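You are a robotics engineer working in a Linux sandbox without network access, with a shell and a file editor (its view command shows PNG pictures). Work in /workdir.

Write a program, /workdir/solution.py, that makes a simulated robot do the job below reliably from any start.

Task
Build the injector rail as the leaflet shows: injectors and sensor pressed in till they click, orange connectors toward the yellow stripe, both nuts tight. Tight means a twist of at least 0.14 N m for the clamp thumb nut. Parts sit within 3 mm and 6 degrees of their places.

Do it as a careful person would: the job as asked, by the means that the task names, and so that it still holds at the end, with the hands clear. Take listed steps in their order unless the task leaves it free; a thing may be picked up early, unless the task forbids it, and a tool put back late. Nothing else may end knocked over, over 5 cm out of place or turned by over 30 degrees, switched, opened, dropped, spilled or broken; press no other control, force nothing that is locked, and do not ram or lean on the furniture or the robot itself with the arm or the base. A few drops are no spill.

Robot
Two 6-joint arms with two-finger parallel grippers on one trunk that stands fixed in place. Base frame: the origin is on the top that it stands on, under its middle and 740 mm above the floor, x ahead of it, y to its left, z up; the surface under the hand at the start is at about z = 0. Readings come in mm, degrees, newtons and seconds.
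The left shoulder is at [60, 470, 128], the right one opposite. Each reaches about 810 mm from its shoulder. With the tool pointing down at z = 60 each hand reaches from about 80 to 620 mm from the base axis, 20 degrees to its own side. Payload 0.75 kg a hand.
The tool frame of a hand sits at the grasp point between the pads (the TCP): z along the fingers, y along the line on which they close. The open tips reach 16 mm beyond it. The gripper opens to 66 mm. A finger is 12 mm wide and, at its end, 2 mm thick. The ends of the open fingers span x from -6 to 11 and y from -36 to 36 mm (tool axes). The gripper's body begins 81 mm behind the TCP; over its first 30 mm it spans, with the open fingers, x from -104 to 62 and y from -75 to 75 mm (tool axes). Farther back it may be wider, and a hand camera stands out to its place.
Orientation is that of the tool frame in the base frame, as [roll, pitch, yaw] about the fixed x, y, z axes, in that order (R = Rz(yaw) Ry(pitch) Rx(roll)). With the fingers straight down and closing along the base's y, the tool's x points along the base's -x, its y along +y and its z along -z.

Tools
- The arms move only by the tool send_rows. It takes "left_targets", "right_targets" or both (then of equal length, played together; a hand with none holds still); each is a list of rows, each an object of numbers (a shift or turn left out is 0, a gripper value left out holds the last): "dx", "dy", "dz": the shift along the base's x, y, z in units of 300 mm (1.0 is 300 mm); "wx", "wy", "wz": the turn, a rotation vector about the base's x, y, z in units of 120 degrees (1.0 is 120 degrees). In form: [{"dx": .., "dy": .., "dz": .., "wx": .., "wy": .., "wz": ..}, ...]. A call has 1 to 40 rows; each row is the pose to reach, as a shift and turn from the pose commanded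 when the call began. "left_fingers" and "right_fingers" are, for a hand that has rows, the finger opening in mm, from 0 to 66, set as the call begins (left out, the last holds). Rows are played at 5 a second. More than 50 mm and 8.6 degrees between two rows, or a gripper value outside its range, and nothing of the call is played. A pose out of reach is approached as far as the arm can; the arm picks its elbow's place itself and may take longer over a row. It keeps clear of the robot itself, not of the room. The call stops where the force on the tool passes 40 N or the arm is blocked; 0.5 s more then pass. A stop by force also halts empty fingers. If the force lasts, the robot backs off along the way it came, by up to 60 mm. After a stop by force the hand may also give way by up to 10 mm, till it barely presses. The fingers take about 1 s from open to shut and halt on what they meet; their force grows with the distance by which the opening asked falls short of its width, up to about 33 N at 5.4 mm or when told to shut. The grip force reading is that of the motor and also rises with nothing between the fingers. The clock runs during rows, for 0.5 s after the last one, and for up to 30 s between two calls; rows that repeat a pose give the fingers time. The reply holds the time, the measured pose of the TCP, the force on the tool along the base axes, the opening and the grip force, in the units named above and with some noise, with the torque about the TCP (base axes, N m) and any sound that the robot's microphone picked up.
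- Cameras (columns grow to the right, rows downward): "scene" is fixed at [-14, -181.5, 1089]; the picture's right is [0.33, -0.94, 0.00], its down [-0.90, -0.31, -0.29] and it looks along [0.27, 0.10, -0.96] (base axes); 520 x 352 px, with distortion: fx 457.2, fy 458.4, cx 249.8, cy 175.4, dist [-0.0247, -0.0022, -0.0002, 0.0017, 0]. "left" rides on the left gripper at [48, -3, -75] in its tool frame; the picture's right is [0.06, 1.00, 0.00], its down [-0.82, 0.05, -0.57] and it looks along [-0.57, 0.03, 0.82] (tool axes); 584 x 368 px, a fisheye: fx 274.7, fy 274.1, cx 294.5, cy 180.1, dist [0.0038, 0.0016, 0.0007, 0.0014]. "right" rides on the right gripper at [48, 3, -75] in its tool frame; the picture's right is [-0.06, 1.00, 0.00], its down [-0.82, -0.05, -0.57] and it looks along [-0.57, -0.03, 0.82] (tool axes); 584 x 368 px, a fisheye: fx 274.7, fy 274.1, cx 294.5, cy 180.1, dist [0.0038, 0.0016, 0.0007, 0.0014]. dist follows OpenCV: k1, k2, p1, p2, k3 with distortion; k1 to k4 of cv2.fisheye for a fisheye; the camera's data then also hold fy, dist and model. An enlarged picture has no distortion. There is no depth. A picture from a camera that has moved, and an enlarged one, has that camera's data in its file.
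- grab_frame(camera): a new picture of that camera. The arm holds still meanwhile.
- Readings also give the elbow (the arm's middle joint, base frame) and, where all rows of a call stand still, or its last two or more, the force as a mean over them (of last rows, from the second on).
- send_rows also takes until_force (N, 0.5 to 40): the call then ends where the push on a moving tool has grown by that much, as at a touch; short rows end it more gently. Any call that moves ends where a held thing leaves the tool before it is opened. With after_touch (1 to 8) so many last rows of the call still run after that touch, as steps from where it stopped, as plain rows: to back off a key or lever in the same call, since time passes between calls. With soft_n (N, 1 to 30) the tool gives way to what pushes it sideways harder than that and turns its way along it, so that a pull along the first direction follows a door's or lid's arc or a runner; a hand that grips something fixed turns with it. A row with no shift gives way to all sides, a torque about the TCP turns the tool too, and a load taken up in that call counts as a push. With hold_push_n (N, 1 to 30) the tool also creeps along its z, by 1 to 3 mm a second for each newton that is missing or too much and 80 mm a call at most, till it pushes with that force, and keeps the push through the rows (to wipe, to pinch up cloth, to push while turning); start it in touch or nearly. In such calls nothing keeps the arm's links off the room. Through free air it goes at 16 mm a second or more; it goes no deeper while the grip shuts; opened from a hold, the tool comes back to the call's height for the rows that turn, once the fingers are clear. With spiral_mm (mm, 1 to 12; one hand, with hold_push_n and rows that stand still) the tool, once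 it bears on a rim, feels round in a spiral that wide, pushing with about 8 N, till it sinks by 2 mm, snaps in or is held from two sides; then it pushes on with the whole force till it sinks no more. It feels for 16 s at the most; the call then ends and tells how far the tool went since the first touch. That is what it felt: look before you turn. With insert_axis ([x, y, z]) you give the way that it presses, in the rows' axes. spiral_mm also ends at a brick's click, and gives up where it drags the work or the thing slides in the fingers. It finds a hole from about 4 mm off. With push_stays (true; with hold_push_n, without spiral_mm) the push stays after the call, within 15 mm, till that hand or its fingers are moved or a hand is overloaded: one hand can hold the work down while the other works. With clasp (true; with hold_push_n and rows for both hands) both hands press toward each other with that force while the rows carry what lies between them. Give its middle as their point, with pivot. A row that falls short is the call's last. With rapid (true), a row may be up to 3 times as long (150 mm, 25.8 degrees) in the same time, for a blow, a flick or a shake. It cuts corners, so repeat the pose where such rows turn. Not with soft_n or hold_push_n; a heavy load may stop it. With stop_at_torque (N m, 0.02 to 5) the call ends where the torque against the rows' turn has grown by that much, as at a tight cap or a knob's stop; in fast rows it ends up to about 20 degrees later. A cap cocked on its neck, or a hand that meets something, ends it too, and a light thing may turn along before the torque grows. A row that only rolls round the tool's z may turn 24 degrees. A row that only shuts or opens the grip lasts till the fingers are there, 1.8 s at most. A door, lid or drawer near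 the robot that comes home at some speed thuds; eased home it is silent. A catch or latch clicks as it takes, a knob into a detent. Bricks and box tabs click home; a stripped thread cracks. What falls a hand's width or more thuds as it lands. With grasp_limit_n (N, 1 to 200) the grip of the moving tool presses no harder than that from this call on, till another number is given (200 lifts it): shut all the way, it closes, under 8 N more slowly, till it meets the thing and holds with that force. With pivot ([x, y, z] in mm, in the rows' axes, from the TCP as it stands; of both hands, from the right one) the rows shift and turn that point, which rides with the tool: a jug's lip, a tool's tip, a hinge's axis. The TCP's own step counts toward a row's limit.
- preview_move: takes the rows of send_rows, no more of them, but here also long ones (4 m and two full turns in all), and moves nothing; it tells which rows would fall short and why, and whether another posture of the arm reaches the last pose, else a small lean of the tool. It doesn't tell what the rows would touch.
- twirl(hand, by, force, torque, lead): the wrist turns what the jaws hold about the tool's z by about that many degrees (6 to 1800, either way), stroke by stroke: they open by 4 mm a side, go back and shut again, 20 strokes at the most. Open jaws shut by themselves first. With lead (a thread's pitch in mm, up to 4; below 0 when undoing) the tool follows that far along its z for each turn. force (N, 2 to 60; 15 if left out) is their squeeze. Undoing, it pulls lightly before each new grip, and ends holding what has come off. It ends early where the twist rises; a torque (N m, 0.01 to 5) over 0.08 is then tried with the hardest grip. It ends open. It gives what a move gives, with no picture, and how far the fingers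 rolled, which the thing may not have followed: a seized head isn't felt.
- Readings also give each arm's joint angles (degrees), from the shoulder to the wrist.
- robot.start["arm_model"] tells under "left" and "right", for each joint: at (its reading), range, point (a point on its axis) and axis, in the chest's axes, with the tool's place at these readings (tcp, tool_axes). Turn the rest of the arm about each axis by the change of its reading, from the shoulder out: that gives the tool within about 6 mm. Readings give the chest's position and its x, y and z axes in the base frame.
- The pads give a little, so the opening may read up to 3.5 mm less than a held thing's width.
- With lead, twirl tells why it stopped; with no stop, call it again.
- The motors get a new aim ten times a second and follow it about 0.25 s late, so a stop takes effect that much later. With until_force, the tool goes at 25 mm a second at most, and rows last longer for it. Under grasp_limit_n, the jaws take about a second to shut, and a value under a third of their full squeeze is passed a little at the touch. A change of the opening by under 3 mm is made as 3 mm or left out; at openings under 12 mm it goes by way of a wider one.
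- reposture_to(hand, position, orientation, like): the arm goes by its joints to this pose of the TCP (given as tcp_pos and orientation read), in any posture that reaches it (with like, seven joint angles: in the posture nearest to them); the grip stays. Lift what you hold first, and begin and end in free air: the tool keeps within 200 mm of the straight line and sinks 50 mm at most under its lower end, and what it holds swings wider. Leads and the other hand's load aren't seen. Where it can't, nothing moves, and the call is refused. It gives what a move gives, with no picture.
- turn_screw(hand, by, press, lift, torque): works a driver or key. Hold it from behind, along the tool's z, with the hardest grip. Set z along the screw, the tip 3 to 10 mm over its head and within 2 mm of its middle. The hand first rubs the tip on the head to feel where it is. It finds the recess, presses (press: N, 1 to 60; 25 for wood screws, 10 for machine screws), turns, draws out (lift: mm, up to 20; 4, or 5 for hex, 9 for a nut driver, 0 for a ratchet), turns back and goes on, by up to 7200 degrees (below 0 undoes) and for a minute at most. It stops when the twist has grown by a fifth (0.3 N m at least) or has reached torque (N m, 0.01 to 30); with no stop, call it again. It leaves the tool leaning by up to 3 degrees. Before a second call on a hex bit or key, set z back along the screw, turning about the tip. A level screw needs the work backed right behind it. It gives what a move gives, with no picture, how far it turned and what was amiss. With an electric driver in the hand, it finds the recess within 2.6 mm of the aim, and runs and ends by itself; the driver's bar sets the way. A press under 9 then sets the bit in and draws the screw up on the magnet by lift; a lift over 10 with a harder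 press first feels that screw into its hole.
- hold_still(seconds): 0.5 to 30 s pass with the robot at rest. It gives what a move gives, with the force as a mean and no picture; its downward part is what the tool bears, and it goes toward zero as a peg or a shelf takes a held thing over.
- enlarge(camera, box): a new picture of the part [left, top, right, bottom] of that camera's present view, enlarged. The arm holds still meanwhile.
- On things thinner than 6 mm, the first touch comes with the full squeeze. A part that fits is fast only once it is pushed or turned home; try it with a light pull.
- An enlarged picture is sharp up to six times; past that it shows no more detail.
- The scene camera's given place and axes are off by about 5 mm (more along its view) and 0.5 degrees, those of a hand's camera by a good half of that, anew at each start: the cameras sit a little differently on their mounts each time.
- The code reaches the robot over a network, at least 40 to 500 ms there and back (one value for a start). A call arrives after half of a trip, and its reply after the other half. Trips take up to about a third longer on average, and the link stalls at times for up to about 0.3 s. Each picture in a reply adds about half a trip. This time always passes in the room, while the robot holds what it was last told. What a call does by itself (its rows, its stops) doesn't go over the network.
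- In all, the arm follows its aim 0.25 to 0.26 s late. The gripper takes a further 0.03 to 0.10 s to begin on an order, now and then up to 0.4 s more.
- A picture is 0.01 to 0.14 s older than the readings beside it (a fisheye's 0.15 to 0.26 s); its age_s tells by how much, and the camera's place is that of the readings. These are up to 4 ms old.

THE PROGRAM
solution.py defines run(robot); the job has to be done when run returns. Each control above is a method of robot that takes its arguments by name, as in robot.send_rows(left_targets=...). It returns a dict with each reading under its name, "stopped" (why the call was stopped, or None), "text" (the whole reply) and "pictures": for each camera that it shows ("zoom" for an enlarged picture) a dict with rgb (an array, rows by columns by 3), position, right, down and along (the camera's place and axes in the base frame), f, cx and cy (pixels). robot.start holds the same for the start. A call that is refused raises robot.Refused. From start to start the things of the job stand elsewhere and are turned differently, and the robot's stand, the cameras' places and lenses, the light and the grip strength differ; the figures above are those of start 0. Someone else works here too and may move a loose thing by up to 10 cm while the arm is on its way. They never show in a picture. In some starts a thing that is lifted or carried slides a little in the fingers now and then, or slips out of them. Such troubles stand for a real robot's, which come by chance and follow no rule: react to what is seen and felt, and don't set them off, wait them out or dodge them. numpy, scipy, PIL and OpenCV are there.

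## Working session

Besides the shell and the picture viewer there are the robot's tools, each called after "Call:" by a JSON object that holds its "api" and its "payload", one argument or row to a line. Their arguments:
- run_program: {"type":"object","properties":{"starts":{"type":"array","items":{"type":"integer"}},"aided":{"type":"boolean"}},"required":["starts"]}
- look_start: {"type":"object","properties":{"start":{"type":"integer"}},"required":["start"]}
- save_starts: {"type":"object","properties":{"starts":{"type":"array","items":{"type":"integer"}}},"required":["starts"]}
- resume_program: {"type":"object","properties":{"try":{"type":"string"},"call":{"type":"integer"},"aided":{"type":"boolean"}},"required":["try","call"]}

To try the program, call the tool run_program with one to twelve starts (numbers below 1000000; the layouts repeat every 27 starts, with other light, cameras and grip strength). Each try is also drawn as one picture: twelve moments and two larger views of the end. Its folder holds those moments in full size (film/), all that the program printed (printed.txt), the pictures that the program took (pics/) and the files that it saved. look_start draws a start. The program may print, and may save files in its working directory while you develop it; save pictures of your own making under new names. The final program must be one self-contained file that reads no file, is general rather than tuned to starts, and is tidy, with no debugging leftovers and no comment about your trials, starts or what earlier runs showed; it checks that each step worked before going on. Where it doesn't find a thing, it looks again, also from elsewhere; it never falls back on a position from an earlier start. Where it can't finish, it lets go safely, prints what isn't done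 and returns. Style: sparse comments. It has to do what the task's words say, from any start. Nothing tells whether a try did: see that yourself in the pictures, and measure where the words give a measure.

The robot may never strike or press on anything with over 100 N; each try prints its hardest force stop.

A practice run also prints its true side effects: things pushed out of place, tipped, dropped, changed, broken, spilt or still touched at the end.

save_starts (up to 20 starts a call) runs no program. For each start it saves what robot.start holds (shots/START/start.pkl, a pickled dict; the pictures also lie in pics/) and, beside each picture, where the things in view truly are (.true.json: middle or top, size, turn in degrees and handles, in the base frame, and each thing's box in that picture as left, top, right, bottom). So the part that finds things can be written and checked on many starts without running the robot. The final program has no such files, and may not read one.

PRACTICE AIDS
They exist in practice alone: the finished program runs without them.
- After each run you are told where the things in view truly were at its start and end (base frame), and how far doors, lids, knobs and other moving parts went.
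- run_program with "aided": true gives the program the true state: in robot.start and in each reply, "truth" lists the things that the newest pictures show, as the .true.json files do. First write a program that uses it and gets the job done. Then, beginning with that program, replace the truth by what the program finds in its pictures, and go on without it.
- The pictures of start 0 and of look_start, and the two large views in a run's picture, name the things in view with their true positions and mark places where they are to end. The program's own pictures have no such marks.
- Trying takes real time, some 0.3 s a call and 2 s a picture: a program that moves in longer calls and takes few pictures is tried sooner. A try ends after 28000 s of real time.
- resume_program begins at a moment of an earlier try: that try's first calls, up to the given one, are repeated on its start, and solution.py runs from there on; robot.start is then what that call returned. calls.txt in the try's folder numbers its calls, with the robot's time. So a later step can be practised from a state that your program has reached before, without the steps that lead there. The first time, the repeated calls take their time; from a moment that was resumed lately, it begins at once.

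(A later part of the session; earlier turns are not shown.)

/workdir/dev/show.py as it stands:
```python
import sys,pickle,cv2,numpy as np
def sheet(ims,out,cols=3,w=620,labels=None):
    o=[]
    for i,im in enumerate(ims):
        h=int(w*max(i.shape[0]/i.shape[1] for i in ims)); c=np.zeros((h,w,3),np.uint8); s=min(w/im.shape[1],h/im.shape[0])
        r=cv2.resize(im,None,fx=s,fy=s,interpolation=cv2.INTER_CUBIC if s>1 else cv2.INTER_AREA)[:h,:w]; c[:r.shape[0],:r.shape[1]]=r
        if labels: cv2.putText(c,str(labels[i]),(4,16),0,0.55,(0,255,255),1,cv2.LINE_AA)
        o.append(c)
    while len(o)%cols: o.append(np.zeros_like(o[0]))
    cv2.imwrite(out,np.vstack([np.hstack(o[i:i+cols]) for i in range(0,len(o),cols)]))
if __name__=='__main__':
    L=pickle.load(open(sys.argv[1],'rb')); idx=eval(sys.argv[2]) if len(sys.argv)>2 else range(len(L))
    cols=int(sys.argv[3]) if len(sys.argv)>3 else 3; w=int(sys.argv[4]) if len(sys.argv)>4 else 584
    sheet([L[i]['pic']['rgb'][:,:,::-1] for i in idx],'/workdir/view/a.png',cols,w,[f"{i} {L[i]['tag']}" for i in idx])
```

```bash
cd /workdir/runs; for d in 073_*; do echo "== $d"; grep -n -E "TROUBLE|DOUBTFUL|DONE|Traceback|ADOPTED|GONE|RAIL MOVED|SEAL IN DOUBT|^NUT" $d/out.txt | cut -c1-130; echo "blocked: $(grep -c BLOCKED $d/out.txt)"; done
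```

```text
== 073_start132
513:NUT 5.529470316856729 [np.float64(0.34500000000000003)]  
572:NUT 5.511440602421153 [np.float64(0.29000000000000004)]  
574:DONE
blocked: 0
== 073_start133
112:TROUBLE Trouble('the seal does not sit in its port')
206:TROUBLE Stopped('the left arm was stopped: stopped in row 2 (left hand): the held thing left the tool; the commanded pose is n
225:  GONE
576:NUT 5.561788360063111 [np.float64(0.24)]  
652:NUT 5.510320741234482 [np.float64(0.27999999999999997)]  
654:DONE
blocked: 2
== 073_start134
135:TROUBLE Stopped('the left arm was stopped: stopped in row 2 (left hand): the held thing left the tool; the commanded pose is n
273:  SEAL IN DOUBT
317:  SEAL IN DOUBT
365:  SEAL IN DOUBT
545:NUT 6.439140956344777 [np.float64(0.285)]  
602:NUT 5.585796275467692 [np.float64(0.30499999999999994)]  
604:DONE
blocked: 6
== 073_start135
213:  SEAL IN DOUBT
514:NUT 5.580631771402854 [np.float64(0.305)]  
571:NUT 5.525733701065826 [np.float64(0.27)]  
573:DONE
blocked: 1
== 073_start136
515:NUT 5.5398803074303276 [np.float64(0.31)]  
575:NUT 5.560982619314708 [np.float64(0.265)]  
577:DONE
blocked: 1
== 073_start137
298:  GONE
373:TROUBLE Stopped('the left arm was stopped: stopped in row 5 (left hand): the held thing left the tool; the commanded pose is n
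384:  SEAL IN DOUBT
464:TROUBLE Stopped('the right arm was stopped: stopped in row 7 (right hand): the held thing left the tool; the commanded pose is
590:NUT 5.584058128141625 [np.float64(0.26)]  
675:NUT 5.589725613414527 [np.float64(0.28)]  
677:DONE
blocked: 2
== 073_start138
300:  GONE
365:TROUBLE Stopped('the left arm was stopped: stopped in row 6 (left hand): the held thing left the tool; the commanded pose is n
405:TROUBLE Trouble('the injector sits badly in the fingers')
612:NUT 5.505084787994464 [np.float64(0.255)]  
676:NUT 5.522120890994644 [np.float64(0.29)]  
678:DONE
blocked: 5
== 073_start139
515:NUT 5.570445700828234 [np.float64(0.26)]  
597:NUT 5.530802160739674 [np.float64(0.375)]  
599:DONE
blocked: 6
== 073_start140
110:TROUBLE Stopped('the left arm was stopped: stopped in row 2 (left hand): the held thing left the tool; the commanded pose is n
177:TROUBLE Stopped('the left arm was stopped: stopped in row 4 (left hand): the held thing left the tool; the commanded pose is n
257:  SEAL IN DOUBT
260:TROUBLE Missing('the seal is not where it was put')
611:NUT 6.098308629204257 [np.float64(0.28)]  
669:NUT 5.519121407496056 [np.float64(0.26)]  
671:DONE
blocked: 3
== 073_start141
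421:  GONE
506:NUT 5.507041248344467 [np.float64(0.305)]  
566:NUT 5.519434148623006 [np.float64(0.275)]  
568:DONE
blocked: 1
== 073_start142
173:TROUBLE Trouble('the seal does not sit in its port')
373:TROUBLE Stopped('the left arm was stopped: stopped in row 4 (left hand): the held thing left the tool; the commanded pose is n
593:NUT 5.523882414916768 [np.float64(0.32499999999999996)]  
654:NUT 5.541771284073352 [np.float64(0.27999999999999997)]  
656:DONE
blocked: 2
== 073_start144
330:  GONE
513:NUT 5.591221027250877 [np.float64(0.255)]  
570:NUT 5.549238677397555 [np.float64(0.26)]  
572:DONE
blocked: 2
```

```bash
cd /workdir/runs; sed -n 240,300p 073_start140/out.txt | cut -c1-190; echo ....; sed -n 505,546p 073_start134/out.txt | cut -c1-170
```

```text
  t722 align [ 1.44  0.03 -1.59  0.89 -0.33  0.23] F [ 0.   2.3 -0.6] open 14.0 4.7 
  #104 rail 0.83 162 [-0.22 -0.18  0.29 -0.18 -0.07 -0.05] lit green 0.6 red 1.0 yellow 1.0 green 0.5 lit 1.0
  t733 align [-0.39  0.6   0.34  0.75  0.07 -0.07] F [0.3 0.6 0.2] open 14.0 4.5 
  #105 rail 0.83 163 [-0.15 -0.08  0.27 -0.18 -0.13 -0.08] lit green 0.6 red 1.0 yellow 1.0 green 0.6 lit 0.9
  t742 align [-0.19  0.17  0.64  0.44  0.07  0.05] F [-1.4 -6.1 -1.8] open 14.0 4.5 
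  t745 lower 0.3  F [ 1.2 -2.7 -1.5] open 14.0 3.8 
  t745 down [-0.5  -0.08 -4.19 -0.09  0.26  0.08] F [ 1.2 -2.7 -1.5] open 14.0 3.8 
  #106 rail 0.70 201 [-0.3  -0.31  0.09 -0.   -0.16 -0.08] lit green 0.6 lit bore 0.2 red 1.0 yellow 1.0 green 0.4 lit 0.6
  #107 set seal 1.00 137 [-0.5   0.06 -1.12 -0.28 -1.23 -0.  ] green 1.0 lit green 1.0
SEAL [ 0.39 -0.14 -1.09  0.58  1.12  0.  ] 
SAVED step04 750.4 cpu 60
  #108 whole rail 0.86 328 [-0.61  0.4  -0.01  0.13 -0.54  0.01] lit green 0.8 red 1.0 yellow 1.0 green 0.5 lit 1.0
===== injector 4
  #109 set seal 0.93 45 [-0.16 -0.51 -0.04 -0.02  0.01  0.  ] green 1.0 lit green 0.8
  #110 set seal 0.27 52 [-1.   -0.66 -0.04  0.01 -0.02  0.  ] green 0.0 lit green 0.6
  #111 set seal 0.82 59 [-0.26 -0.42 -0.03  0.01  0.01  0.  ] green 1.0 lit green 0.6
  #112 set seal 0.91 61 [-0.07 -0.19 -0.02 -0.   -0.01 -0.  ] green 1.0 lit green 0.8
  SEAL IN DOUBT
  #113 rail 0.82 264 [ 0.33 -0.19  0.07 -0.37 -0.13 -0.05] lit green 0.7 lit bore 1.0 red 1.0 yellow 1.0 green 0.4 lit 0.8
  #114 set seal 0.34 190 [ 0.27 -3.14  1.92 49.82 17.07 -1.66] green 0.0 lit green 0.8
TROUBLE Missing('the seal is not where it was put')
  #115 whole rail 0.86 334 [ 0.48 -0.1   0.76 -0.04 -0.5   0.06] lit green 0.7 lit bore 1.0 red 1.0 yellow 1.0 green 0.3 lit 1.0
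  #116 set seal 0.45 61 [  0.12  -1.49   1.59 -14.5   -6.27  -0.46] green 0.0 lit green 1.0
===== seal 1
  #118 seal 1.00 79 [ 1.94  0.11  0.   -0.04 -0.   -0.  ] green 1.0 lit green 1.0
FOUND seal [ 275.86 -128.47    5.51] [-0.  0.  1.]
plan seal direct right 1.7 [ 275.86 -128.47    5.51] [ 59.23  19.59 105.54  -2.83  54.67 144.13] [ 0. -0. -1.] -> [260.48 -67.59  33.99] [ 65.12  23.8   91.18  -2.8   64.79 159.8 ] [ 0.  0. 
  #119 seal 1.00 145 [ 0.07 -0.23 -0.01  0.11 -0.14 -0.  ] green 1.0 lit green 1.0
      touch 0.70 1.10 0.11 [-1.1 -1.1  6.8]
      touch 1.05 1.10 0.46 [-1.8 -3.8  8.1]
      touch 1.40 1.08 0.81 [-4.9 -6.9 10.1]
  LEVEL right seal 1.2677931840283243 seen -0.0 [ 275.93 -128.69    5.49]
  #120 seal 1.00 178 [-0.02  0.3  -0.65  0.11  0.06 -0.  ] green 1.0 lit green 1.0
  t811 at [-0.61  0.24  0.38  0.11  0.07  0.08] F [-2.  -1.7 -1.6] open 29.1 0.0 
  t813 gripped [ 0.39 -0.12  0.44  0.13 -0.23  0.08] F [0.9 3.3 0.7] open 14.3 4.4 
     firm 0.78 slid 0.83 [ 0.15  0.12  0.44 -0.   -3.06  0.  ]
  #121 hold 0.78 142 [ 0.12 -0.16 -0.57 -0.01 -0.   -0.  ] green 0.9 lit green 0.6
  #122 rail 0.86 291 [-0.29  0.22  0.12 -0.35 -0.09 -0.15] lit green 0.6 lit bore 1.0 red 1.0 yellow 1.0 green 0.5 lit 1.0
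     firm 0.94 slid 0.90 [-0.38  0.02  0.75 -0.01 -0.3  -0.  ]
  #123 hold 0.94 142 [-0.   -0.26 -0.45 -0.01 -0.01  0.  ] green 1.0 lit green 0.9
  #124 rail 0.90 266 [ 0.04  0.15  0.41 -0.45 -0.13  0.03] lit green 0.7 lit bore 1.0 red 1.0 yellow 1.0 green 0.6 lit 0.9
  t822 align [ 0.26 -0.43  8.07 -0.24  0.43  0.13] F [-0.7 -0.2 -2.1] open 14.3 4.7 
  #125 rail 0.90 252 [-0.56 -0.29  0.36 -0.33 -0.26  0.02] green 0.7 red 1.0 yellow 1.0 lit green 0.6
  t828 align [ 0.27  0.66 -0.06 -0.18  0.53 -0.08] F [-0.1 -1.7 -0.3] open 14.3 4.3 
  #126 rail 0.91 263 [-0.48 -0.11  0.29 -0.48 -0.21  0.02] lit green 0.7 red 1.0 yellow 1.0 green 0.6 lit 1.0
  t834 align [-0.38 -0.42  0.28 -0.33  0.51 -0.07] F [ 0.2 -0.6 -0.7] open 14.3 4.3 
  #127 rail 0.90 263 [-0.39 -0.06  0.28 -0.44 -0.19  0.02] lit green 0.8 red 1.0 yellow 1.0 green 0.5 lit 1.0
  t837 align [-0.25 -0.24  0.6  -0.27  0.48 -0.07] F [-0.9 -1.6 -1.8] open 14.3 4.3 
  t841 lower 0.7  F [-0.2 -2.1 -1.6] open 14.3 4.1 
  t841 down [ 0.   -1.3  -3.83 -0.74  0.67 -0.07] F [-0.2 -2.1 -1.6] open 14.3 4.1 
  #128 rail 0.76 295 [-0.22 -0.13  0.3  -0.4  -0.28 -0.01] lit green 0.6 lit bore 0.1 red 1.0 yellow 1.0 green 0.6 lit 0.6
  #129 set seal 1.00 132 [ 0.09 -0.94 -1.13  1.27 -0.21 -0.  ] green 1.0 lit green 1.0
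SEAL [ 0.12  0.84 -1.1  -1.17  0.53 -0.01] 
SAVED step04 845.8 cpu 69
  #130 whole rail 0.84 319 [-0.8  -0.    0.43  0.47 -0.83 -0.04] lit green 0.6 red 1.0 yellow 1.0 green 0.5 lit 1.0
===== injector 4
  #131 set seal 0.98 51 [ 0.27 -0.32 -0.01 -0.02  0.    0.  ] green 1.0 lit green 1.0
  #132 set seal 0.98 55 [ 0.07 -0.54 -0.03 -0.01 -0.    0.  ] green 1.0 lit green 1.0
  #133 set seal 0.94 56 [ 0.26 -0.32 -0.02 -0.01  0.01  0.  ] green 1.0 lit green 0.9
  #134 set seal 0.98 53 [ 0.31  0.18 -0.02  0.   -0.01  0.  ] green 1.0 lit green 1.0
plan injector direct left 0.2 [331.02  80.76   9.79] [-41.03  20.94 108.77 -37.51  43.46  90.55] [-0.08 -0.49 -0.87] -> [298.54 -57.1   40.49] [-78.47  24.43  98.31  84.84  39.35  78.5 ] [ 0
....
       
  t1451 turned [ -0.42   1.77  -4.13  -0.26  -2.96 160.52] F [ 8.2 13.9  7.1] open 19.1 32.2 
       
   rise -0.1 [ 7.8 10.6  1.6]  
  #209 rail 0.73 269 [-1.16  0.48  0.04 -0.28 -0.16  0.13] brass 0.4 steel 0.6 orange 0.9 yellow 1.0 red 1.0 black 0.5 lit 0.5
  #210 set nut 0.96 190 [-0.27  0.12 -0.85 -0.02 -0.04 -0.  ] lit 0.9 brass 1.0
  nut at [-94.1   -0.27  87.16]
  BLOCKED [2.09 5.58 5.38 6.39 5.81] [4.5 6.6 0.9]
  #211 set nut 0.99 207 [-0.8  -0.24 -0.   -0.03  0.04 -0.  ] lit 1.0 brass 1.0
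  #212 set nut 0.95 201 [ 0.38 -0.22 -0.    0.05 -0.02 -0.  ] lit 1.0 brass 0.9
  sweep -165 165 friction 0.02 bias [0.52 0.33]
  #213 set nut 0.96 201 [ 0.41 -0.22 -0.    0.05 -0.03 -0.  ] lit 1.0 brass 0.9
  BLOCKED [ 6.17 14.38  4.53 13.53  7.31 17.32 15.21] [6.1 8.6 3.9]
  t1501 centred 0.0 [   1.2     1.85   15.21 -173.74  -43.6     0.13] F [6.1 8.6 3.9] open 30.4 0.1 
  t1513 turned [   2.26    2.08   13.92 -143.52 -106.45    0.44] F [5.1 9.8 3.7] open 0.0 22.9 
  #214 set nut 0.96 204 [ 0.3  -0.21 -0.    0.04 -0.06  0.  ] lit 1.0 brass 0.9
  t1538 centred 0.9 [  0.09  -0.24  -0.14 168.01  64.34  -0.16] F [ -7.  -10.2  -4.9] open 30.8 0.1 
  t1551 turned [  -0.38    0.09   -0.74 -144.09 -107.33    1.08] F [5.4 9.5 4.2] open 19.1 33.0 
  #215 set nut 0.98 206 [-0.38  0.26 -0.   -0.03 -0.16 -0.  ] lit 1.0 brass 1.0
  t1559 centred 1.8 [  -0.28   -0.18   -0.61 -167.58  -65.3     0.09] F [6.5 9.4 2.4] open 31.2 0.1 
  t1571 turned [  -1.37   -0.06   -1.15 -144.24 -107.17    0.88] F [ 8.6 13.4  7.1] open 19.5 33.1 
  #216 set nut 0.95 202 [-1.32 -0.14 -0.    0.01 -0.12  0.  ] lit 1.0 brass 0.9
  BLOCKED [1.92 2.25 2.63 3.02 2.97] [-1.9 -1.3 -1.6]
  t1585 centred 2.7 [   0.71    0.85    2.97 -167.34  -65.53   -0.5 ] F [-1.9 -1.3 -1.6] open 31.6 0.0 
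  t1600 turned [ -0.02   0.43   2.58 143.88 107.58   0.96] F [ -8.  -11.8  -4.8] open 20.7 33.4 
  #217 set nut 0.97 198 [-0.12  0.22 -0.    0.07 -0.    0.  ] lit 1.0 brass 1.0
  t1627 centred 3.6 [  0.63   0.92  -0.66 167.33  65.65   0.46] F [ 7.6 11.9  2.5] open 30.4 0.1 
  t1640 turned [ -1.6   -0.08  -1.5  143.35 107.77  -0.02] F [-11.9 -16.6  -6.4] open 20.7 32.8 
  #218 set nut 0.96 199 [-1.3  -0.31 -0.    0.01 -0.07 -0.  ] lit 1.0 brass 0.9
  t1665 centred 4.5 [   0.98    1.03    3.45 -167.25  -65.73   -0.99] F [4.8 8.6 2.3] open 30.8 0.0 
  t1677 turned [ -1.04   1.21   2.1  143.33 108.43   1.11] F [-6.  -6.9 -0.3] open 19.1 32.9 
  #219 set nut 0.97 199 [-0.6   0.2  -0.    0.04 -0.02 -0.  ] lit 1.0 brass 1.0
  t1700 centred 5.4 [  0.26  -0.06   0.11 167.27  66.05   0.41] F [ 7.3 11.8  2.7] open 31.2 0.0 
  t1713 turned [ -0.65   0.42   0.96 142.95 108.56   0.61] F [-1.2 -2.1  0.1] open 19.5 32.8 
  #220 set nut 0.83 201 [ 0.14  0.38 -0.   -0.03 -0.01 -0.  ] lit 1.0 brass 0.7
  BLOCKED [2.01 2.1  3.13 1.71 2.17 2.51 3.24 2.74] [3.3 5.4 0.1]
  t1730 centred 6.4 [   0.12    0.96    0.19 -167.16  -66.45   -1.1 ] F [3.3 5.4 0.1] open 31.6 0.1 
  STOP stopped in row 3 (right hand): the torque grew by the amount asked; the commanded pose is now the measured one [-2.5 -3.4  0.3] [0.05, 0.11, -0.16]
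  twist [0.   0.17 0.17 0.22 0.24 0.33]
  t1742 turned [   1.32    0.45    0.16 -178.4   -22.47   -1.31] F [ 6.1 10.   5.1] open 19.5 33.3 
NUT 6.439140956344777 [np.float64(0.285)]  
SAVED step11 1746.5 cpu 124
```

```bash
cd /workdir/runs; for d in 05* 06* 07*; do [ -f $d/out.txt ] && awk -v d=$d '/=====/{s=1} s&&/^FOUND nut/{print d, $0}' $d/out.txt; done | cut -c1-110 | tail -50
```

```text
051_start1 FOUND nut [ 396.72 -109.67    8.02] [ 0.  0. -1.]
051_start1 FOUND nut [ 396.66 -110.01    8.01] [-0.  0. -1.]
051_start1 FOUND nut [ 396.44 -109.58    9.08] [-0.08  0.08 -0.99]
051_start1 FOUND nut [ 396.48 -109.66    9.01] [-0.07  0.08 -0.99]
051_start1 FOUND nut [ 396.32 -109.98    8.01] [-0.  0. -1.]
051_start2 FOUND nut [ 130.39 -151.1     8.07] [-0. -0. -1.]
051_start2 FOUND nut [ 290.09 -552.09    8.  ] [0. 0. 1.]
051_start2 FOUND nut [ 132.63 -151.46    8.11] [ 0.01  0.   -1.  ]
051_start2 FOUND nut [ 132.98 -151.28    8.63] [-0.06 -0.03 -1.  ]
051_start2 FOUND nut [ 322.37 -126.33   11.  ] [-0.52  0.85  0.  ]
051_start2 FOUND nut [ 321.81 -125.97   11.  ] [-0.53  0.85  0.  ]
051_start3 FOUND nut [ 125.92 -255.14    8.  ] [-0.  0.  1.]
051_start3 FOUND nut [  67.   -223.81    8.  ] [-0.  0.  1.]
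051_start4 FOUND nut [ 279.94 -130.51    8.  ] [0. 0. 1.]
051_start4 FOUND nut [ 360.45 -346.86    8.  ] [-0. -0.  1.]
051_start5 FOUND nut [ 402.65 -225.82    8.  ] [-0. -0.  1.]
051_start5 FOUND nut [ 503.8  -270.31    8.  ] [ 0. -0.  1.]
051_start6 FOUND nut [ 382.8  -105.66    8.  ] [-0.  0.  1.]
051_start6 FOUND nut [ 288.32 -218.13   15.15] [-0.97  0.24 -0.  ]
051_start6 FOUND nut [ 399.85 -201.64    8.  ] [0. 0. 1.]
051_start7 FOUND nut [ 382.52 -174.39    8.  ] [-0.  0.  1.]
051_start7 FOUND nut [127.76 -39.88   8.  ] [ 0. -0.  1.]
052_start9 FOUND nut [ 380.9  -320.9     8.52] [-0.01  0.07  1.  ]
057_start26 FOUND nut [ 366.11 -357.78    8.  ] [-0. -0.  1.]
057_start26 FOUND nut [246.44 -92.93   8.24] [-0.    0.02 -1.  ]
057_start26 FOUND nut [ 365.81 -356.42    8.  ] [-0.  0.  1.]
057_start26 FOUND nut [ 365.33 -355.26    8.06] [ 0. -0.  1.]
057_start26 FOUND nut [247.33 -94.9   10.41] [ 0.26 -0.07  0.96]
057_start26 FOUND nut [248.76 -95.65   8.  ] [ 0.  0. -1.]
057_start26 FOUND nut [249.03 -97.63   8.  ] [ 0. -0.  1.]
057_start26 FOUND nut [248.93 -98.19   8.  ] [0. 0. 1.]
057_start26 FOUND nut [ 365.49 -356.73    8.  ] [ 0. -0.  1.]
057_start26 FOUND nut [256.34 -99.87   8.  ] [ 0. -0. -1.]
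057_start4 FOUND nut [ 290.9  -301.75    8.21] [-0.03 -0.01  1.  ]
066_start35 FOUND nut [352.52  22.5    8.  ] [-0. -0. -1.]
072_start120 FOUND nut [154.88 -19.69  91.22] [ 0.02 -0.01  1.  ]
072_start120 FOUND nut [ 290.37 -436.71    8.  ] [ 0. -0.  1.]
072_start121 FOUND nut [ 296.72 -269.7    11.  ] [ 0.52 -0.85  0.  ]
072_start122 FOUND nut [225.55  73.12   8.  ] [0. 0. 1.]
072_start123 FOUND nut [ 467.98 -376.56    8.  ] [ 0. -0.  1.]
072_start123 FOUND nut [ 177.64 -150.72    8.  ] [ 0. -0.  1.]
072_start125 FOUND nut [ 113.37 -199.78    8.44] [0.05 0.02 1.  ]
072_start125 FOUND nut [ 129.55 -236.16    8.15] [-0.   -0.02  1.  ]
072_start125 FOUND nut [ 114.42 -198.63    8.  ] [0. 0. 1.]
072_start125 FOUND nut [ 130.91 -231.27    8.81] [0.01 0.11 0.99]
072_start129 FOUND nut [72.66 28.69  8.  ] [0. 0. 1.]
072_start129 FOUND nut [406.36 -55.96   8.  ] [-0. -0.  1.]
072_start130 FOUND nut [ 304.99 -550.34    8.  ] [0. 0. 1.]
072_start131 FOUND nut [ 296.9  -130.6     8.08] [-0.   -0.01  1.  ]
072_start131 FOUND nut [  69.81 -273.95    8.  ] [-0.  0.  1.]
```

```bash
cd /workdir/runs; for d in 066* 067* 072* 073*; do [ -f $d/out.txt ] && awk -v d=$d '/=====/{s=1} s&&/^FOUND (seal|injector|sensor|bar)/{print d, $0}' $d/out.txt; done | cut -c1-100 | tail -70
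```

```text
066_start42 FOUND seal [284.78 -51.18  43.38] [-0.97  0.2  -0.11]
066_start42 FOUND seal [285.9  -53.24  42.9 ] [-0.97  0.24  0.  ]
066_start42 FOUND seal [281.71 -52.25  43.21] [ 0.03 -0.23  0.97]
066_start42 FOUND seal [285.4  -51.88  45.31] [-0.95  0.24 -0.2 ]
066_start42 FOUND seal [282.37 -52.67  46.24] [-0.91  0.22 -0.34]
066_start42 FOUND seal [282.07 -52.86  46.09] [-0.91  0.24 -0.34]
066_start42 FOUND seal [285.7  -51.46  45.99] [-0.96  0.23 -0.14]
066_start42 FOUND seal [281.05 -54.17  46.15] [-0.91  0.23 -0.34]
066_start42 FOUND seal [282.38 -53.05  45.93] [-0.91  0.25 -0.34]
066_start42 FOUND seal [282.33 -52.77  46.18] [-0.91  0.23 -0.34]
066_start42 FOUND seal [281.8  -52.67  45.9 ] [-0.92  0.21 -0.33]
066_start42 FOUND seal [282.06 -52.68  46.18] [-0.91  0.23 -0.34]
066_start42 FOUND seal [284.2  -51.24  42.9 ] [-0.98  0.22 -0.  ]
066_start42 FOUND seal [282.78 -52.1   46.17] [-0.92  0.22 -0.34]
066_start42 FOUND seal [284.56 -51.09  43.47] [-0.97  0.22 -0.14]
066_start42 FOUND seal [282.4  -52.49  46.08] [-0.91  0.22 -0.35]
066_start42 FOUND seal [282.2  -52.64  46.26] [-0.91  0.22 -0.34]
066_start42 FOUND seal [281.6  -52.02  41.28] [ 0.02 -0.24  0.97]
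066_start42 FOUND seal [284.9  -51.67  45.07] [-0.96  0.23 -0.18]
066_start42 FOUND seal [282.32 -52.51  46.23] [-0.91  0.23 -0.33]
066_start42 FOUND seal [282.18 -52.95  46.31] [-0.91  0.19 -0.36]
066_start42 FOUND seal [285.1  -52.03  45.13] [-0.95  0.24 -0.19]
066_start42 FOUND seal [285.14 -51.6   44.95] [-0.96  0.24 -0.18]
066_start42 FOUND seal [282.08 -52.43  46.24] [-0.92  0.21 -0.34]
066_start42 FOUND seal [281.97 -52.85  46.31] [-0.91  0.25 -0.34]
066_start42 FOUND seal [285.43 -51.57  46.17] [-0.96  0.23 -0.15]
066_start42 FOUND seal [281.33 -53.5   46.2 ] [-0.91  0.23 -0.33]
066_start42 FOUND seal [282.59 -52.76  46.12] [-0.91  0.23 -0.33]
066_start42 FOUND seal [285.68 -52.23  46.51] [-0.97  0.2  -0.11]
066_start42 FOUND seal [285.77 -51.3   46.01] [-0.97  0.22 -0.12]
066_start42 FOUND seal [285.44 -51.37  45.76] [-0.97  0.21 -0.12]
066_start42 FOUND seal [282.41 -52.69  46.12] [-0.91  0.25 -0.33]
066_start51 FOUND bar [  61.47 -172.57    4.01] [0. 0. 1.]
066_start53 FOUND injector [174.33 345.6    9.97] [ 0.32  0.95 -0.01]
067_start63 FOUND seal [175.55 -43.33   5.5 ] [0. 0. 1.]
067_start67 FOUND seal [415.28 -44.68   5.5 ] [-0. -0.  1.]
067_start67 FOUND injector [256.58 150.66  10.05] [-0.78  0.62 -0.02]
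067_start67 FOUND injector [273.63 452.34  10.03] [-0.99  0.16  0.03]
067_start67 FOUND sensor [ 322.94 -192.25   10.37] [ 0.98 -0.18 -0.  ]
067_start74 FOUND seal [201.19  51.05   5.5 ] [-0.  0.  1.]
067_start74 FOUND injector [167.05 277.08  12.25] [ 0.47  0.88 -0.06]
067_start74 FOUND bar [ 259.87 -334.56    4.05] [-0. -0.  1.]
067_start76 FOUND seal [ 320.69 -225.87    9.28] [-0. -0.  1.]
072_start121 FOUND seal [334.63  97.6    5.5 ] [-0. -0.  1.]
072_start122 FOUND seal [165.59 392.     5.51] [ 0. -0.  1.]
072_start123 FOUND bar [ 238.57 -243.03    4.03] [-0.  0.  1.]
072_start123 FOUND sensor [  89.18 -229.77   10.39] [-0.37  0.93 -0.  ]
072_start124 FOUND seal [131.53 -18.02   5.5 ] [0. 0. 1.]
072_start124 FOUND injector [356.72 111.71  10.05] [-0.21 -0.98  0.  ]
072_start127 FOUND seal [266.1  357.1    5.51] [0. 0. 1.]
072_start127 FOUND injector [ 70.07 113.79   9.98] [ 0.78  0.63 -0.02]
072_start127 FOUND injector [393.96  26.4    9.79] [-0.74 -0.67  0.  ]
072_start128 FOUND sensor [151.15  -6.96  10.38] [-0.49  0.87  0.  ]
072_start129 FOUND bar [ 121.14 -298.36    4.3 ] [-0.  0.  1.]
072_start130 FOUND seal [ 374.31 -128.6     5.51] [0. 0. 1.]
072_start131 FOUND injector [40.64 84.31  9.79] [ 0.96  0.28 -0.  ]
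072_start131 FOUND bar [ 249.08 -194.96    4.02] [ 0. -0.  1.]
072_start131 FOUND sensor [ 191.76 -117.3    10.38] [0.85 0.53 0.  ]
073_start133 FOUND seal [227.26 -38.65   5.51] [-0. -0.  1.]
073_start137 FOUND injector [165.77  73.87  10.46] [ 0.84  0.54 -0.05]
073_start137 FOUND injector [187.25 294.55  10.21] [ 0.29 -0.96  0.01]
073_start137 FOUND sensor [ 338.41 -221.07   10.39] [0.44 0.9  0.  ]
073_start138 FOUND injector [203.5  349.03  10.43] [-0.25 -0.97 -0.04]
073_start138 FOUND injector [476.53 321.13   9.79] [ 0.83 -0.55  0.  ]
073_start138 FOUND injector [476.26 323.47  10.21] [ 0.75 -0.66  0.03]
073_start140 FOUND seal [264.25 168.66   5.51] [0. 0. 1.]
073_start140 FOUND seal [ 275.86 -128.47    5.51] [-0.  0.  1.]
073_start141 FOUND bar [  51.89 -228.46    4.01] [0. 0. 1.]
073_start142 FOUND injector [ 73.95 229.98   9.87] [-0.42  0.91 -0.  ]
073_start144 FOUND injector [413.42  79.17  10.14] [-0.26  0.97 -0.03]
```

```bash
cd /workdir/runs; sed -n 530,600p 072_start120/out.txt | cut -c1-200
```

```text
  t1813 turned [   0.32    0.13   -0.1  -173.5   -47.24   -0.49] F [0.9 4.  0.7] open 19.3 32.8 
NUT 5.580068597277247 [np.float64(0.29)]  
SAVED step11 1818.7 cpu 144
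RESURVEY NOW
leaflet [] 211
rail [] 212
left fingers 0.6363636363636364 [ 0.32 -1.16 -2.26  0.06 -0.02 -0.1 ]
[-0.    0.    0.   -0.    0.04  0.    0.    0.    0.    0.32 -1.16 -2.26  0.06 -0.02 -0.1 ] [148.19 -99.75   0.   -90.78]
right fingers 0.6551724137931034 [ 0.87  0.32 -5.06  0.02  0.04  0.16]
[ 0.01 -0.   -0.    0.08 -0.02 -0.05  0.    0.    0.    0.87  0.32 -5.06  0.02  0.04  0.16] [148.19 -99.75   0.   -90.78]
     plain 0.75 tumbled 0.66 [ 0.  0. -1.]
     flat 0.75 propped 0.87 [-0.71  0.48 -1.26  0.84  1.32  0.  ]
  #214 nut 0.87 49 [-0.18  1.85  0.16  0.84  1.33  0.  ] brass 0.8 lit 0.9
FOUND nut [154.88 -19.69  91.22] [ 0.02 -0.01  1.  ]
  #217 square block 1.00 164 [ 0.13 -1.15  0.03 -0.13  0.08 -5.5 ] wood 1.0
FOUND square block [ 364.96 -469.35   10.03] [0. 0. 1.]
  #221 long block 0.50 197 [-1.61 -0.44  0.   -0.    0.   -0.19] wood 0.5
  #223 long block 0.59 152 [ 1.66 -0.24  0.02  0.01  0.02 -0.29] wood 0.6
  #226 long block 0.93 153 [-1.05  1.85 -0.03  0.16 -0.06  0.31] wood 0.9
FOUND long block [310.52 154.15  15.97] [-0. -0.  1.]
leaflet [('0.92', array([ 433.89, -199.08]), np.float64(-92.30470485655249)), ('0.92', array([ 434.61, -197.44]), np.float64(-92.60675031605194))]
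SAVED step11 1954.8 cpu 154
  #228 whole rail 0.70 498 [ 6.18 -6.43 -2.05 -0.49 -1.88  1.55] orange 0.9 brass 0.7 steel 0.5 blue 0.8 black 0.4 red 1.0 yellow 1.0 lit 0.5
===== nut 1
plan nut direct right 2.0 [154.88 -19.69  91.22] [ 77.71  22.12  83.2   -0.19  74.09 137.95] [-0.02  0.01 -1.  ] -> [ 144.13 -194.97   90.  ] [ 73.29  -8.73 122.97  -1.74  65.7   16.14] [ 0.  0. -1.]
  #229 nut 0.91 53 [-8.06 13.38 -0.21 -0.89 -1.32  0.  ] brass 0.9
  replan [-7.92 13.29 -0.27 -0.89 -1.32  0.  ]
plan nut direct right 2.0 [146.96  -6.4   90.94] [ 79.67  24.77  79.    -1.73  76.23 -11.33] [-0. -0. -1.] -> [ 144.13 -194.97   90.  ] [  73.29   -8.73  122.97   -1.74   65.7  -135.52] [ 0.  0. -1.]
     plain 0.84 tumbled 0.98 [-0. -0. -1.]
  #230 nut 0.98 52 [ 12.87  -3.91  -8.85  43.93 174.55  -0.11] brass 1.0
  replan [  0.95  -0.9    0.02  43.93 174.55  -0.11]
plan nut relay right 7.1 [147.91  -7.3   90.97] [ 65.84  11.46 109.27  46.59  44.24  93.44] [-0.32  0.56 -0.77] -> [ 270. -133.   11.] [  40.82   12.67  136.49   97.71   36.6  -139.56] [-0.01  0.77 -0
     plain 0.72 tumbled 0.51 [ 0.07 -1.   -0.  ]
     flat 0.72 propped 0.57 [ 0.35 -1.26  0.02 -0.45  1.02  0.  ]
     flat 0.72 propped 0.91 [ 0.05 -0.95  1.17  6.45  7.23  0.89]
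  #231 nut 0.91 69 [ 0.42 -0.88  0.44  6.45  7.28  0.9 ] brass 1.0 lit 0.9
     plain 0.66 tumbled 0.78 [-0. -0.  1.]
     flat 0.78 propped 0.80 [ 0.05 -0.02  0.13  1.77  0.63 -0.01]
     flat 0.78 propped 0.87 [ 0.17 -0.02 -0.07  6.92  6.25 -0.75]
  #232 nut 0.78 89 [  1.67   9.9    6.91 173.26   1.36 -11.02] brass 0.8
  replan [  1.21  -1.25  -1.65 173.26   1.36 -11.02]
plan nut direct right 2.3 [149.07  -9.11  90.5 ] [ 79.36  24.27  79.89  -1.74  75.73 134.46] [ 0.  0. -1.] -> [ 144.13 -194.97   90.  ] [  73.29   -8.73  122.97   -1.74   65.7  -141.16] [ 0.  0. -1.]
     plain 0.80 tumbled 0.97 [ 0.  0. -1.]
  #233 nut 0.97 30 [ -0.88  15.11  -0.53 179.98  -0.     0.08] brass 1.0
  replan [ -0.88   1.64  -0.01 179.98  -0.     0.08]
plan nut relay right 6.7 [148.19  -7.47  90.49] [ 93.65  40.09  61.89 -34.81 100.84 -57.14] [ 0.56 -0.32 -0.77] -> [ 270. -133.   11.] [  40.91   12.61  136.6    98.11   36.44 -140.07] [-0.    0.77 -0
  #234 nut 1.00 34 [ 0.19  0.48  0.01 -0.04  0.05  0.  ] brass 1.0
  #235 nut 1.00 41 [ 0.69  0.07  0.05 -0.02  0.01  0.  ] brass 1.0
  t2086 at [ 0.04 -0.68 -0.38  0.02 -0.02 -0.25] F [-0.5  6.1  1.5] open 33.0 0.0 
  t2090 gripped [ 0.34 -0.49 -0.49  0.08 -0.06 -0.19] F [-1.3  6.4  1. ] open 21.3 8.4 
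  STOP stopped in row 5 (right hand): the held thing left the tool; the commanded pose is now the measured one [ 0.5 -0.2  0.1] [-0.02, -0.07, -0.04]
TROUBLE Stopped('the right arm was stopped: stopped in row 5 (right hand): the held thing left the tool; the commanded pose is now the measured one')
  #236 whole rail 0.65 501 [ 1.12 -1.79 -2.09 -0.41 -0.62  0.29] orange 0.5 brass 0.5 steel 0.5 blue 0.7 black 0.5 red 0.9 yellow 1.0 lit 0.6
  #237 set nut 0.14 89 [-0.07  0.35 -0.11 -0.03  0.04  0.  ] brass 0.2 lit 0.0
===== nut 1
     plain 0.19 tumbled 0.34 [0. 1. 0.]
     flat 0.34 propped 0.24 [-5.96  1.   -0.14 -2.    0.01 -0.09]
     flat 0.34 propped 0.39 [-0.13  1.48  2.85 12.39  0.02  0.14]
  #239 nut 0.34 102 [  -2.13    0.34    2.68  -16.01 -119.31 -119.41] brass 0.2 lit 0.7
     flat 0.08 propped 0.11 [ 0.01 -0.82 -0.17 -0.07  0.11 -0.  ]
  #240 nut 0.08 52 [ 3.06  3.72  0.   -0.    0.    0.  ] brass 0.1 lit 0.0
     plain 0.20 tumbled 0.54 [ 0.02 -1.   -0.  ]
     flat 0.54 propped 0.54 [ 0.01  0.04 -0.03  0.7   0.01 -0.49]
     flat 0.54 propped 0.50 [-0.4   0.5   2.75  0.93 14.01 -0.55]
  #243 nut 0.54 40 [  13.07    0.21    5.59   12.94  119.96 -119.73] brass 0.3 lit 1.0
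     flat 0.09 propped 0.12 [-1.62  0.19  0.11  1.02  0.1  -0.  ]
  #245 nut 0.09 79 [ 1.15 -1.13  0.    0.    0.    0.  ] brass 0.1 lit 0.0
     plain 0.20 tumbled 0.33 [-1.   -0.05  0.  ]
     flat 0.33 propped 0.47 [-0.72  0.49 -0.46 -0.23  4.61 -3.27]
     flat 0.47 propped 0.55 [  0.01   0.01   2.78 -13.95   1.95   1.11]
  #248 nut 0.47 112 [ -6.05   1.31   1.98 -34.56 -80.18  36.76] brass 0.5 lit 0.4
```

```bash
cd /workdir/runs; for s in 122 123 125 129 130 131; do echo "== $s"; awk '/RESURVEY NOW/{s=1} s&&/=====/{exit} s' 072_start$s/out.txt | grep -E "whole rail|fingers|FOUND" | cut -c1-110; done; cat ../dev/lib.py; cat ../dev/t52.py | head -30; ls 072_start120/dbg | sed -n '415,470p' | grep jpg
```

```text
== 122
left fingers 0.6265432098765432 [-1.47  1.63  8.07 -0.15 -0.05 -0.08]
right fingers 0.6370106761565836 [ 1.4  -1.79 -0.15  0.05  0.06  0.15]
FOUND square block [ 290.52 -362.37    9.98] [ 0. -0.  1.]
FOUND nut [225.55  73.12   8.  ] [0. 0. 1.]
FOUND long block [283.82 240.7   16.08] [0. 0. 1.]
  #235 whole rail 0.23 541 [ 2.25 -8.69  1.69 -3.4   1.89 -0.26] blue 0.1 black 0.2 orange 0.6 steel 0.1 brass
  #236 whole rail 0.83 365 [-2.03  3.07  1.33 -0.9   1.69 -5.1 ] blue 0.7 black 0.6 orange 0.7 steel 0.8 brass
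== 123
left fingers 0.6232394366197183 [ 1.41 -0.06 -0.42  0.05  0.01 -0.12]
  #162 whole rail 0.83 218 [ 0.49 18.25 -5.6   3.77 -0.84  0.73] green 0.0 brass 1.0 lit 1.0 yellow 1.0 orange
  #163 whole rail 0.88 52 [ 0.35 -0.08  0.91  0.52 -0.67 -0.71] brass 0.9 yellow 1.0 orange 1.0 black 1.0 red 
  #164 whole rail 0.94 335 [-0.23 -1.01  1.78  0.15  0.3   0.06] brass 1.0 lit 1.0 yellow 1.0 orange 1.0 black
  #165 whole rail 0.00 0 [0. 0. 0. 0. 0. 0.]
  #166 whole rail 0.95 151 [ 0.67 -0.77  0.89  0.38 -0.4  -0.17] brass 0.9 lit 1.0 yellow 1.0 orange 1.0 black
right fingers 0.6015625 [ 1.71  1.18 -5.68 -0.    0.08  0.12]
  #167 whole rail 0.94 295 [-5.23  6.58 -0.74  0.25  0.02  0.49] brass 1.0 lit 1.0 yellow 1.0 orange 0.8 black
  #168 whole rail 0.89 271 [ 0.33 -0.1  -1.07 -0.42 -0.2   0.02] brass 0.8 lit 1.0 yellow 1.0 orange 1.0 black
  #169 whole rail 0.92 255 [ 0.43  0.57  0.23 -0.24 -0.38 -0.15] brass 0.9 lit 1.0 yellow 0.8 orange 1.0 black
  #170 whole rail 0.93 132 [-0.01  0.27 -0.08 -0.47 -0.72 -0.28] brass 0.9 yellow 1.0 orange 0.9 black 0.9 red
  #171 whole rail 0.88 134 [-0.37 -0.79  0.63 -0.24 -0.33 -0.5 ] brass 0.7 yellow 1.0 orange 1.0 black 1.0 red
  #172 whole rail 0.94 355 [-0.35  0.29  0.23 -0.13 -0.27 -0.19] brass 1.0 lit 0.6 yellow 1.0 orange 0.9 black
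FOUND square block [ 361.95 -364.78    9.91] [-0. -0.  1.]
FOUND bar [ 238.57 -243.03    4.03] [-0.  0.  1.]
FOUND nut [ 467.98 -376.56    8.  ] [ 0. -0.  1.]
FOUND nut [ 177.64 -150.72    8.  ] [ 0. -0.  1.]
FOUND sensor [  89.18 -229.77   10.39] [-0.37  0.93 -0.  ]
FOUND long block [322.09 245.79  16.22] [ 0. -0.  1.]
  #189 whole rail 0.96 427 [-0.47  0.12 -0.24 -0.19 -0.19 -0.02] brass 1.0 lit 1.0 yellow 1.0 orange 0.9 black
== 125
left fingers 0.6052631578947368 [-1.66 -3.31 -4.27  0.12 -0.09 -0.11]
  #223 whole rail 0.77 376 [-13.42  12.41  -3.78   3.61   1.31  -1.05] yellow 0.9 brass 0.8 black 0.1 lit 0.8 
  #224 whole rail 0.00 0 [0. 0. 0. 0. 0. 0.]
right fingers 0.7050359712230215 [-0.78 -0.38 -0.89  0.04  0.01  0.24]
  #225 whole rail 0.24 372 [   6.64 -117.83    8.32   -1.78    0.07    0.02] yellow 0.4 brass 0.2 black 0.2 li
FOUND nut [ 129.55 -236.16    8.15] [-0.   -0.02  1.  ]
FOUND square block [ 352.97 -490.07   10.01] [-0.  0.  1.]
FOUND long block [326.16 155.29  16.09] [-0.  0.  1.]
  #245 whole rail 0.82 483 [ -4.91 -31.79 -10.63  -5.44  -0.57   1.63] yellow 1.0 brass 0.8 black 0.6 lit 0.8 
== 129
left fingers 0.6360544217687075 [ 3.35  0.81  1.82  0.02  0.06 -0.13]
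  #182 whole rail 0.91 397 [-0.65 -1.98 -0.48  0.61 -0.71 -1.83] brass 0.8 black 0.8 blue 1.0 orange 1.0 red 1
  #183 whole rail 0.73 318 [-0.47  1.34  0.42 -0.13 -0.54 -0.17] brass 0.7 black 0.4 green 0.0 blue 1.0 orange
  #184 whole rail 0.94 112 [ 1.71  0.31 -2.32  0.76  0.52  0.89] brass 0.9 black 1.0 orange 1.0 red 0.9
  #185 whole rail 0.89 406 [-0.1  -0.33  0.06  0.18 -0.18 -0.01] brass 0.9 black 0.7 blue 0.7 orange 0.9 red 1
  #186 whole rail 0.88 138 [ 0.63 -0.19  0.93  0.03 -0.23  0.09] brass 0.7 black 0.9 blue 1.0 orange 1.0 red 1
  #187 whole rail 0.98 188 [ 0.36  0.52 -0.23  0.77 -0.23  0.15] brass 1.0 black 1.0 orange 1.0 red 1.0 yellow
right fingers 0.7877358490566038 [-0.48 -0.51  5.09 -0.03 -0.02 -0.06]
  #188 whole rail 0.83 416 [ 4.4  -3.86 -1.6  -1.    0.26 -1.37] brass 0.9 black 0.7 blue 0.4 orange 1.0 red 0
  #189 whole rail 0.81 374 [ 0.28 -0.99 -0.36 -0.42  0.48 -0.46] brass 0.8 black 0.6 green 0.5 blue 0.9 orange
  #190 whole rail 0.94 193 [ 1.11  0.24  0.07  0.03 -0.95 -0.18] brass 1.0 black 0.9 orange 0.9 red 1.0 yellow
  #191 whole rail 0.92 370 [ 0.13 -0.19  1.11 -0.17 -0.37 -0.07] brass 1.0 black 0.9 blue 0.7 orange 0.9 red 1
  #192 whole rail 0.93 127 [ 0.35 -0.74 -0.56 -0.3   0.31 -0.53] brass 1.0 black 1.0 green 0.0 orange 0.9 red 
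  #193 whole rail 0.94 436 [ 0.26 -0.52  0.59 -0.4  -0.07  0.02] brass 0.9 black 0.9 blue 0.9 orange 1.0 red 1
FOUND square block [ 362.21 -260.57    9.82] [-0. -0.  1.]
FOUND nut [72.66 28.69  8.  ] [0. 0. 1.]
FOUND nut [406.36 -55.96   8.  ] [-0. -0.  1.]
FOUND bar [ 121.14 -298.36    4.3 ] [-0.  0.  1.]
FOUND long block [315.41 351.15  16.29] [-0.   -0.01  1.  ]
  #209 whole rail 0.95 449 [-0.94  0.38  0.24  0.35 -0.16 -0.09] brass 0.8 black 0.9 blue 1.0 orange 1.0 red 1
== 130
left fingers 0.6162361623616236 [ 2.11 -0.03 -2.66  0.02  0.04 -0.03]
  #222 whole rail 0.69 554 [-11.48   2.87  -4.03   1.13  -1.38  -1.96] blue 0.5 green 1.0 steel 0.7 lit 0.8 br
  #223 whole rail 0.69 521 [ 7.46  4.27  1.22  0.58 -1.13  0.18] blue 0.7 green 0.0 steel 0.6 lit 0.8 brass 0.
  #224 whole rail 0.00 0 [0. 0. 0. 0. 0. 0.]
right fingers 0.6402877697841727 [-1.42 -0.82 -0.35  0.07 -0.02  0.1 ]
  #225 whole rail 0.73 507 [-1.81  9.17  3.54  2.3   1.69 -0.88] blue 0.9 steel 0.4 lit 0.5 brass 0.8 orange 0
  #226 whole rail 0.70 515 [-0.91 -1.26 -1.36  0.28 -0.85  0.22] blue 1.0 steel 0.5 lit 1.0 brass 0.7 orange 0
  #227 whole rail 0.74 394 [ 0.42  1.11  1.47  0.12 -0.33 -0.01] blue 0.6 steel 0.8 lit 0.6 brass 0.8 orange 0
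  #228 whole rail 0.84 166 [-0.3   0.06  0.48 -0.58 -0.35 -0.26] steel 0.6 lit 0.9 brass 1.0 orange 1.0 black 
  #229 whole rail 0.77 194 [-0.1   0.1   0.47 -0.48 -0.81 -0.  ] steel 0.9 lit 1.0 brass 0.2 orange 0.9 black 
  #230 whole rail 0.84 469 [-0.17 -0.24  0.6   0.13  0.03 -0.07] blue 0.8 steel 0.9 lit 0.8 brass 0.9 orange 1
FOUND square block [ 357.53 -460.88    9.79] [-0.  0.  1.]
FOUND nut [ 304.99 -550.34    8.  ] [0. 0. 1.]
FOUND long block [310.13 147.74  16.12] [0. 0. 1.]
  #253 whole rail 0.72 556 [ 0.   -0.94  0.69  0.05  0.1  -0.03] blue 1.0 steel 0.4 lit 0.6 brass 0.8 orange 0
== 131
left fingers 0.6586206896551724 [ 2.35  1.96  1.17 -0.04  0.04 -0.07]
  #171 whole rail 0.90 270 [ 3.02  4.62  6.04  0.19 -0.76 -2.66] black 0.7 red 1.0 lit 1.0 brass 0.9 yellow 0.
  #172 whole rail 0.82 363 [-2.29  2.48  2.09  0.74  0.99  0.17] black 0.5 red 1.0 lit 1.0 brass 0.9 yellow 1.
  #173 whole rail 0.93 133 [-0.55 -0.51  1.56 -0.23  0.32 -0.29] black 0.8 red 1.0 brass 1.0 yellow 1.0 orange
right fingers 0.7533632286995515 [ 1.53 -0.64  2.11 -0.02  0.02 -0.02]
  #174 whole rail 0.85 386 [-3.52  4.83  0.64 -0.   -1.07  2.12] black 0.5 red 1.0 lit 1.0 brass 0.9 yellow 1.
  #175 whole rail 0.76 343 [-0.66  0.41  0.24 -0.54 -0.13  0.26] black 0.5 red 1.0 lit 1.0 brass 0.7 green 0.0
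  #176 whole rail 0.90 128 [-0.81  0.13 -3.22 -0.24  0.05  0.26] black 0.8 red 1.0 lit 1.0 brass 0.8 orange 0.
  #177 whole rail 0.96 408 [-0.42 -0.01 -0.    0.04 -0.07 -0.03] black 0.9 red 1.0 lit 1.0 brass 1.0 yellow 1.
  #178 whole rail 0.93 174 [-0.18  0.46  0.08  0.74  0.85  0.32] black 0.9 red 1.0 lit 0.8 brass 1.0 orange 0.
  #179 whole rail 0.97 317 [0.06 0.16 0.01 0.07 0.06 0.04] black 0.9 red 1.0 brass 0.9 yellow 1.0 orange 0.9
FOUND square block [ 360.28 -262.51    9.8 ] [-0. -0.  1.]
FOUND bar [ 249.08 -194.96    4.02] [ 0. -0.  1.]
FOUND sensor [ 191.76 -117.3    10.38] [0.85 0.53 0.  ]
FOUND nut [ 296.9  -130.6     8.08] [-0.   -0.01  1.  ]
FOUND nut [  69.81 -273.95    8.  ] [-0.  0.  1.]
FOUND long block [294.14 339.51  16.  ] [-0.01  0.    1.  ]
  #200 whole rail 0.99 417 [ 0.99  1.35 -0.91  0.24  0.18  0.2 ] black 1.0 red 1.0 lit 1.0 brass 0.9 yellow 1.
import glob, pickle, json, os, sys
exec(compile(''.join(open(f).read() for f in sorted(glob.glob('/workdir/src/[a-z]_*.py'))), 'src', 'exec'))
np.set_printoptions(precision=2, suppress=True, linewidth=200)
def log(*a): pass
def dump(*a): return 0
from show import sheet
def survey(path):
    d = pickle.load(open(path, 'rb')); ps = []
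    for p in d['pictures']:
        P = Picture(p['data']); P.pose = p['pose']; P.tag = p['tag']; ps.append(P)
    truth = []
    for t in [t for ts in d['truth'] for t in ts]:
        if not any(u['name'] == t['name'] and norm(np.subtract(u['centre'], t['centre'])) < 5 for u in truth): truth.append(t)
    return ps, truth, d['rail']
def crop(P, p, size, out=240):
    c = apply(inv(P.pose), p); u = P.project(c)[0]; h = size / 2 * P.f / norm(c)
    M = np.array([[out / 2 / h, 0, out / 2 - u[0] * out / 2 / h], [0, out / 2 / h, out / 2 - u[1] * out / 2 / h]])
    return cv2.warpAffine(P.rgb[:, :, ::-1], M, (out, out), flags=cv2.INTER_CUBIC)
import types, time
def job(run, step=None):
    run = sorted(glob.glob(f'/workdir/runs/{run}'))[-1]; s = int(run.split('start')[1].split('_')[0]) % 27
    J = Job(types.SimpleNamespace(start=pickle.load(open(f'/workdir/shots/{s}/start.pkl', 'rb'))))
    path = sorted(glob.glob(run + '/step*.pkl'))[-1] if step is None else run + '/step%02d.pkl' % step
    x, P, J.fitted, things, arms = pickle.load(open(path, 'rb')); J.things = J.of('wall')
    for k, T, seat in things:
        if k == 'wall': continue
        t = Thing(k, T); J.things.append(t); t.seat = seat
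    J.rail = J.of('rail')[0]; J.cal = Calibration(J.arms, J.rail); J.cal.x, J.cal.P = x, P; J.cal.publish(); J.reshape(); J.surveyed = True; J.place_wall()
    return J
def picture(run, n):
    d = pickle.load(open(glob.glob(f'/workdir/runs/{run}/dbg/{n:03d}_*.pkl')[0], 'rb')); P = Picture(d['data']); P.pose = d['pose']; return P, d
from lib import *
def load(run,name):
    d=json.load(open(f'/workdir/runs/{run}/pics/{name}.json')); d['rgb']=cv2.imread(f'/workdir/runs/{run}/pics/{name}.png')[:,:,::-1].copy(); return Picture(d)
if __name__=='__main__':
    J = Job(types.SimpleNamespace(start=pickle.load(open('/workdir/shots/9/start.pkl', 'rb')))); R=J.arms[1]
    ims=[]
    for name in ('852_zoom','857_zoom'):
        P=load('071_start117',name)
        # the camera's own axes are unknown for a zoom: search the nut in the picture's frame
        best=None
        for tilt in (20,30,40):
            T=P.pose@shift(0,-2,92)@spin(X*(180-tilt))@shift(0,0,-8)
            T[:3,:3]=np.eye(3); T[:3,3]=apply(P.pose,(0,0,92))-8*Z
            f=Fit(SHAPES['nut'],T,P,(),8,(6,6,6,3,3,.1))
            if best is None or f.score>best.score: best=f
        print(name,best.score,best.count,best.shares,apply(inv(P.pose),best.T[:3,3]),P.rgb.shape,P.f)
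        im=np.ascontiguousarray(P.rgb[:,:,::-1])
        for x,y in outline(SHAPES['nut'],inv(P.pose)@best.T,P)[1]: cv2.circle(im,(int(x),int(y)),1,(0,255,255),-1)
        g=P.feature('brass'); g=cv2.cvtColor(((g-g.min())/np.ptp(g)*255).astype('u1'),cv2.COLOR_GRAY2BGR)
        ims.append(cv2.resize(np.hstack([im,g]),(1000,500)))
    cv2.imwrite('/workdir/view/a.png',np.vstack(ims))
    for name in ('876_right','878_right','880_right','873_zoom'):
        P=load('071_start117',name); u=P.project(apply(inv(P.pose),(388,-169,16)))[0].astype(int)
        w=P.rgb[u[1]-20:u[1]+20,u[0]-20:u[0]+20].reshape(-1,3); print(name,u,w[np.argsort(-w.sum(1))[[5,20,40,60]]].tolist(),np.median(w,0))
        if 'right' in name: print([(round(s,2),T[:3,3].round()) for s,T in spot('nut',[View(P)])[:4]])
208_set_nut.jpg
209_set_nut.jpg
210_set_nut.jpg
211_start.jpg
212_start.jpg
213_wide.jpg
214_nut.jpg
215_wide.jpg
216_wide.jpg
217_square_block.jpg
218_wide.jpg
219_wide.jpg
220_wide.jpg
221_long_block.jpg
222_wide.jpg
223_long_block.jpg
224_wide.jpg
225_wide.jpg
226_long_block.jpg
227_wide.jpg
228_whole_rail.jpg
229_nut.jpg
230_nut.jpg
231_nut.jpg
232_nut.jpg
233_nut.jpg
234_nut.jpg
235_nut.jpg
```

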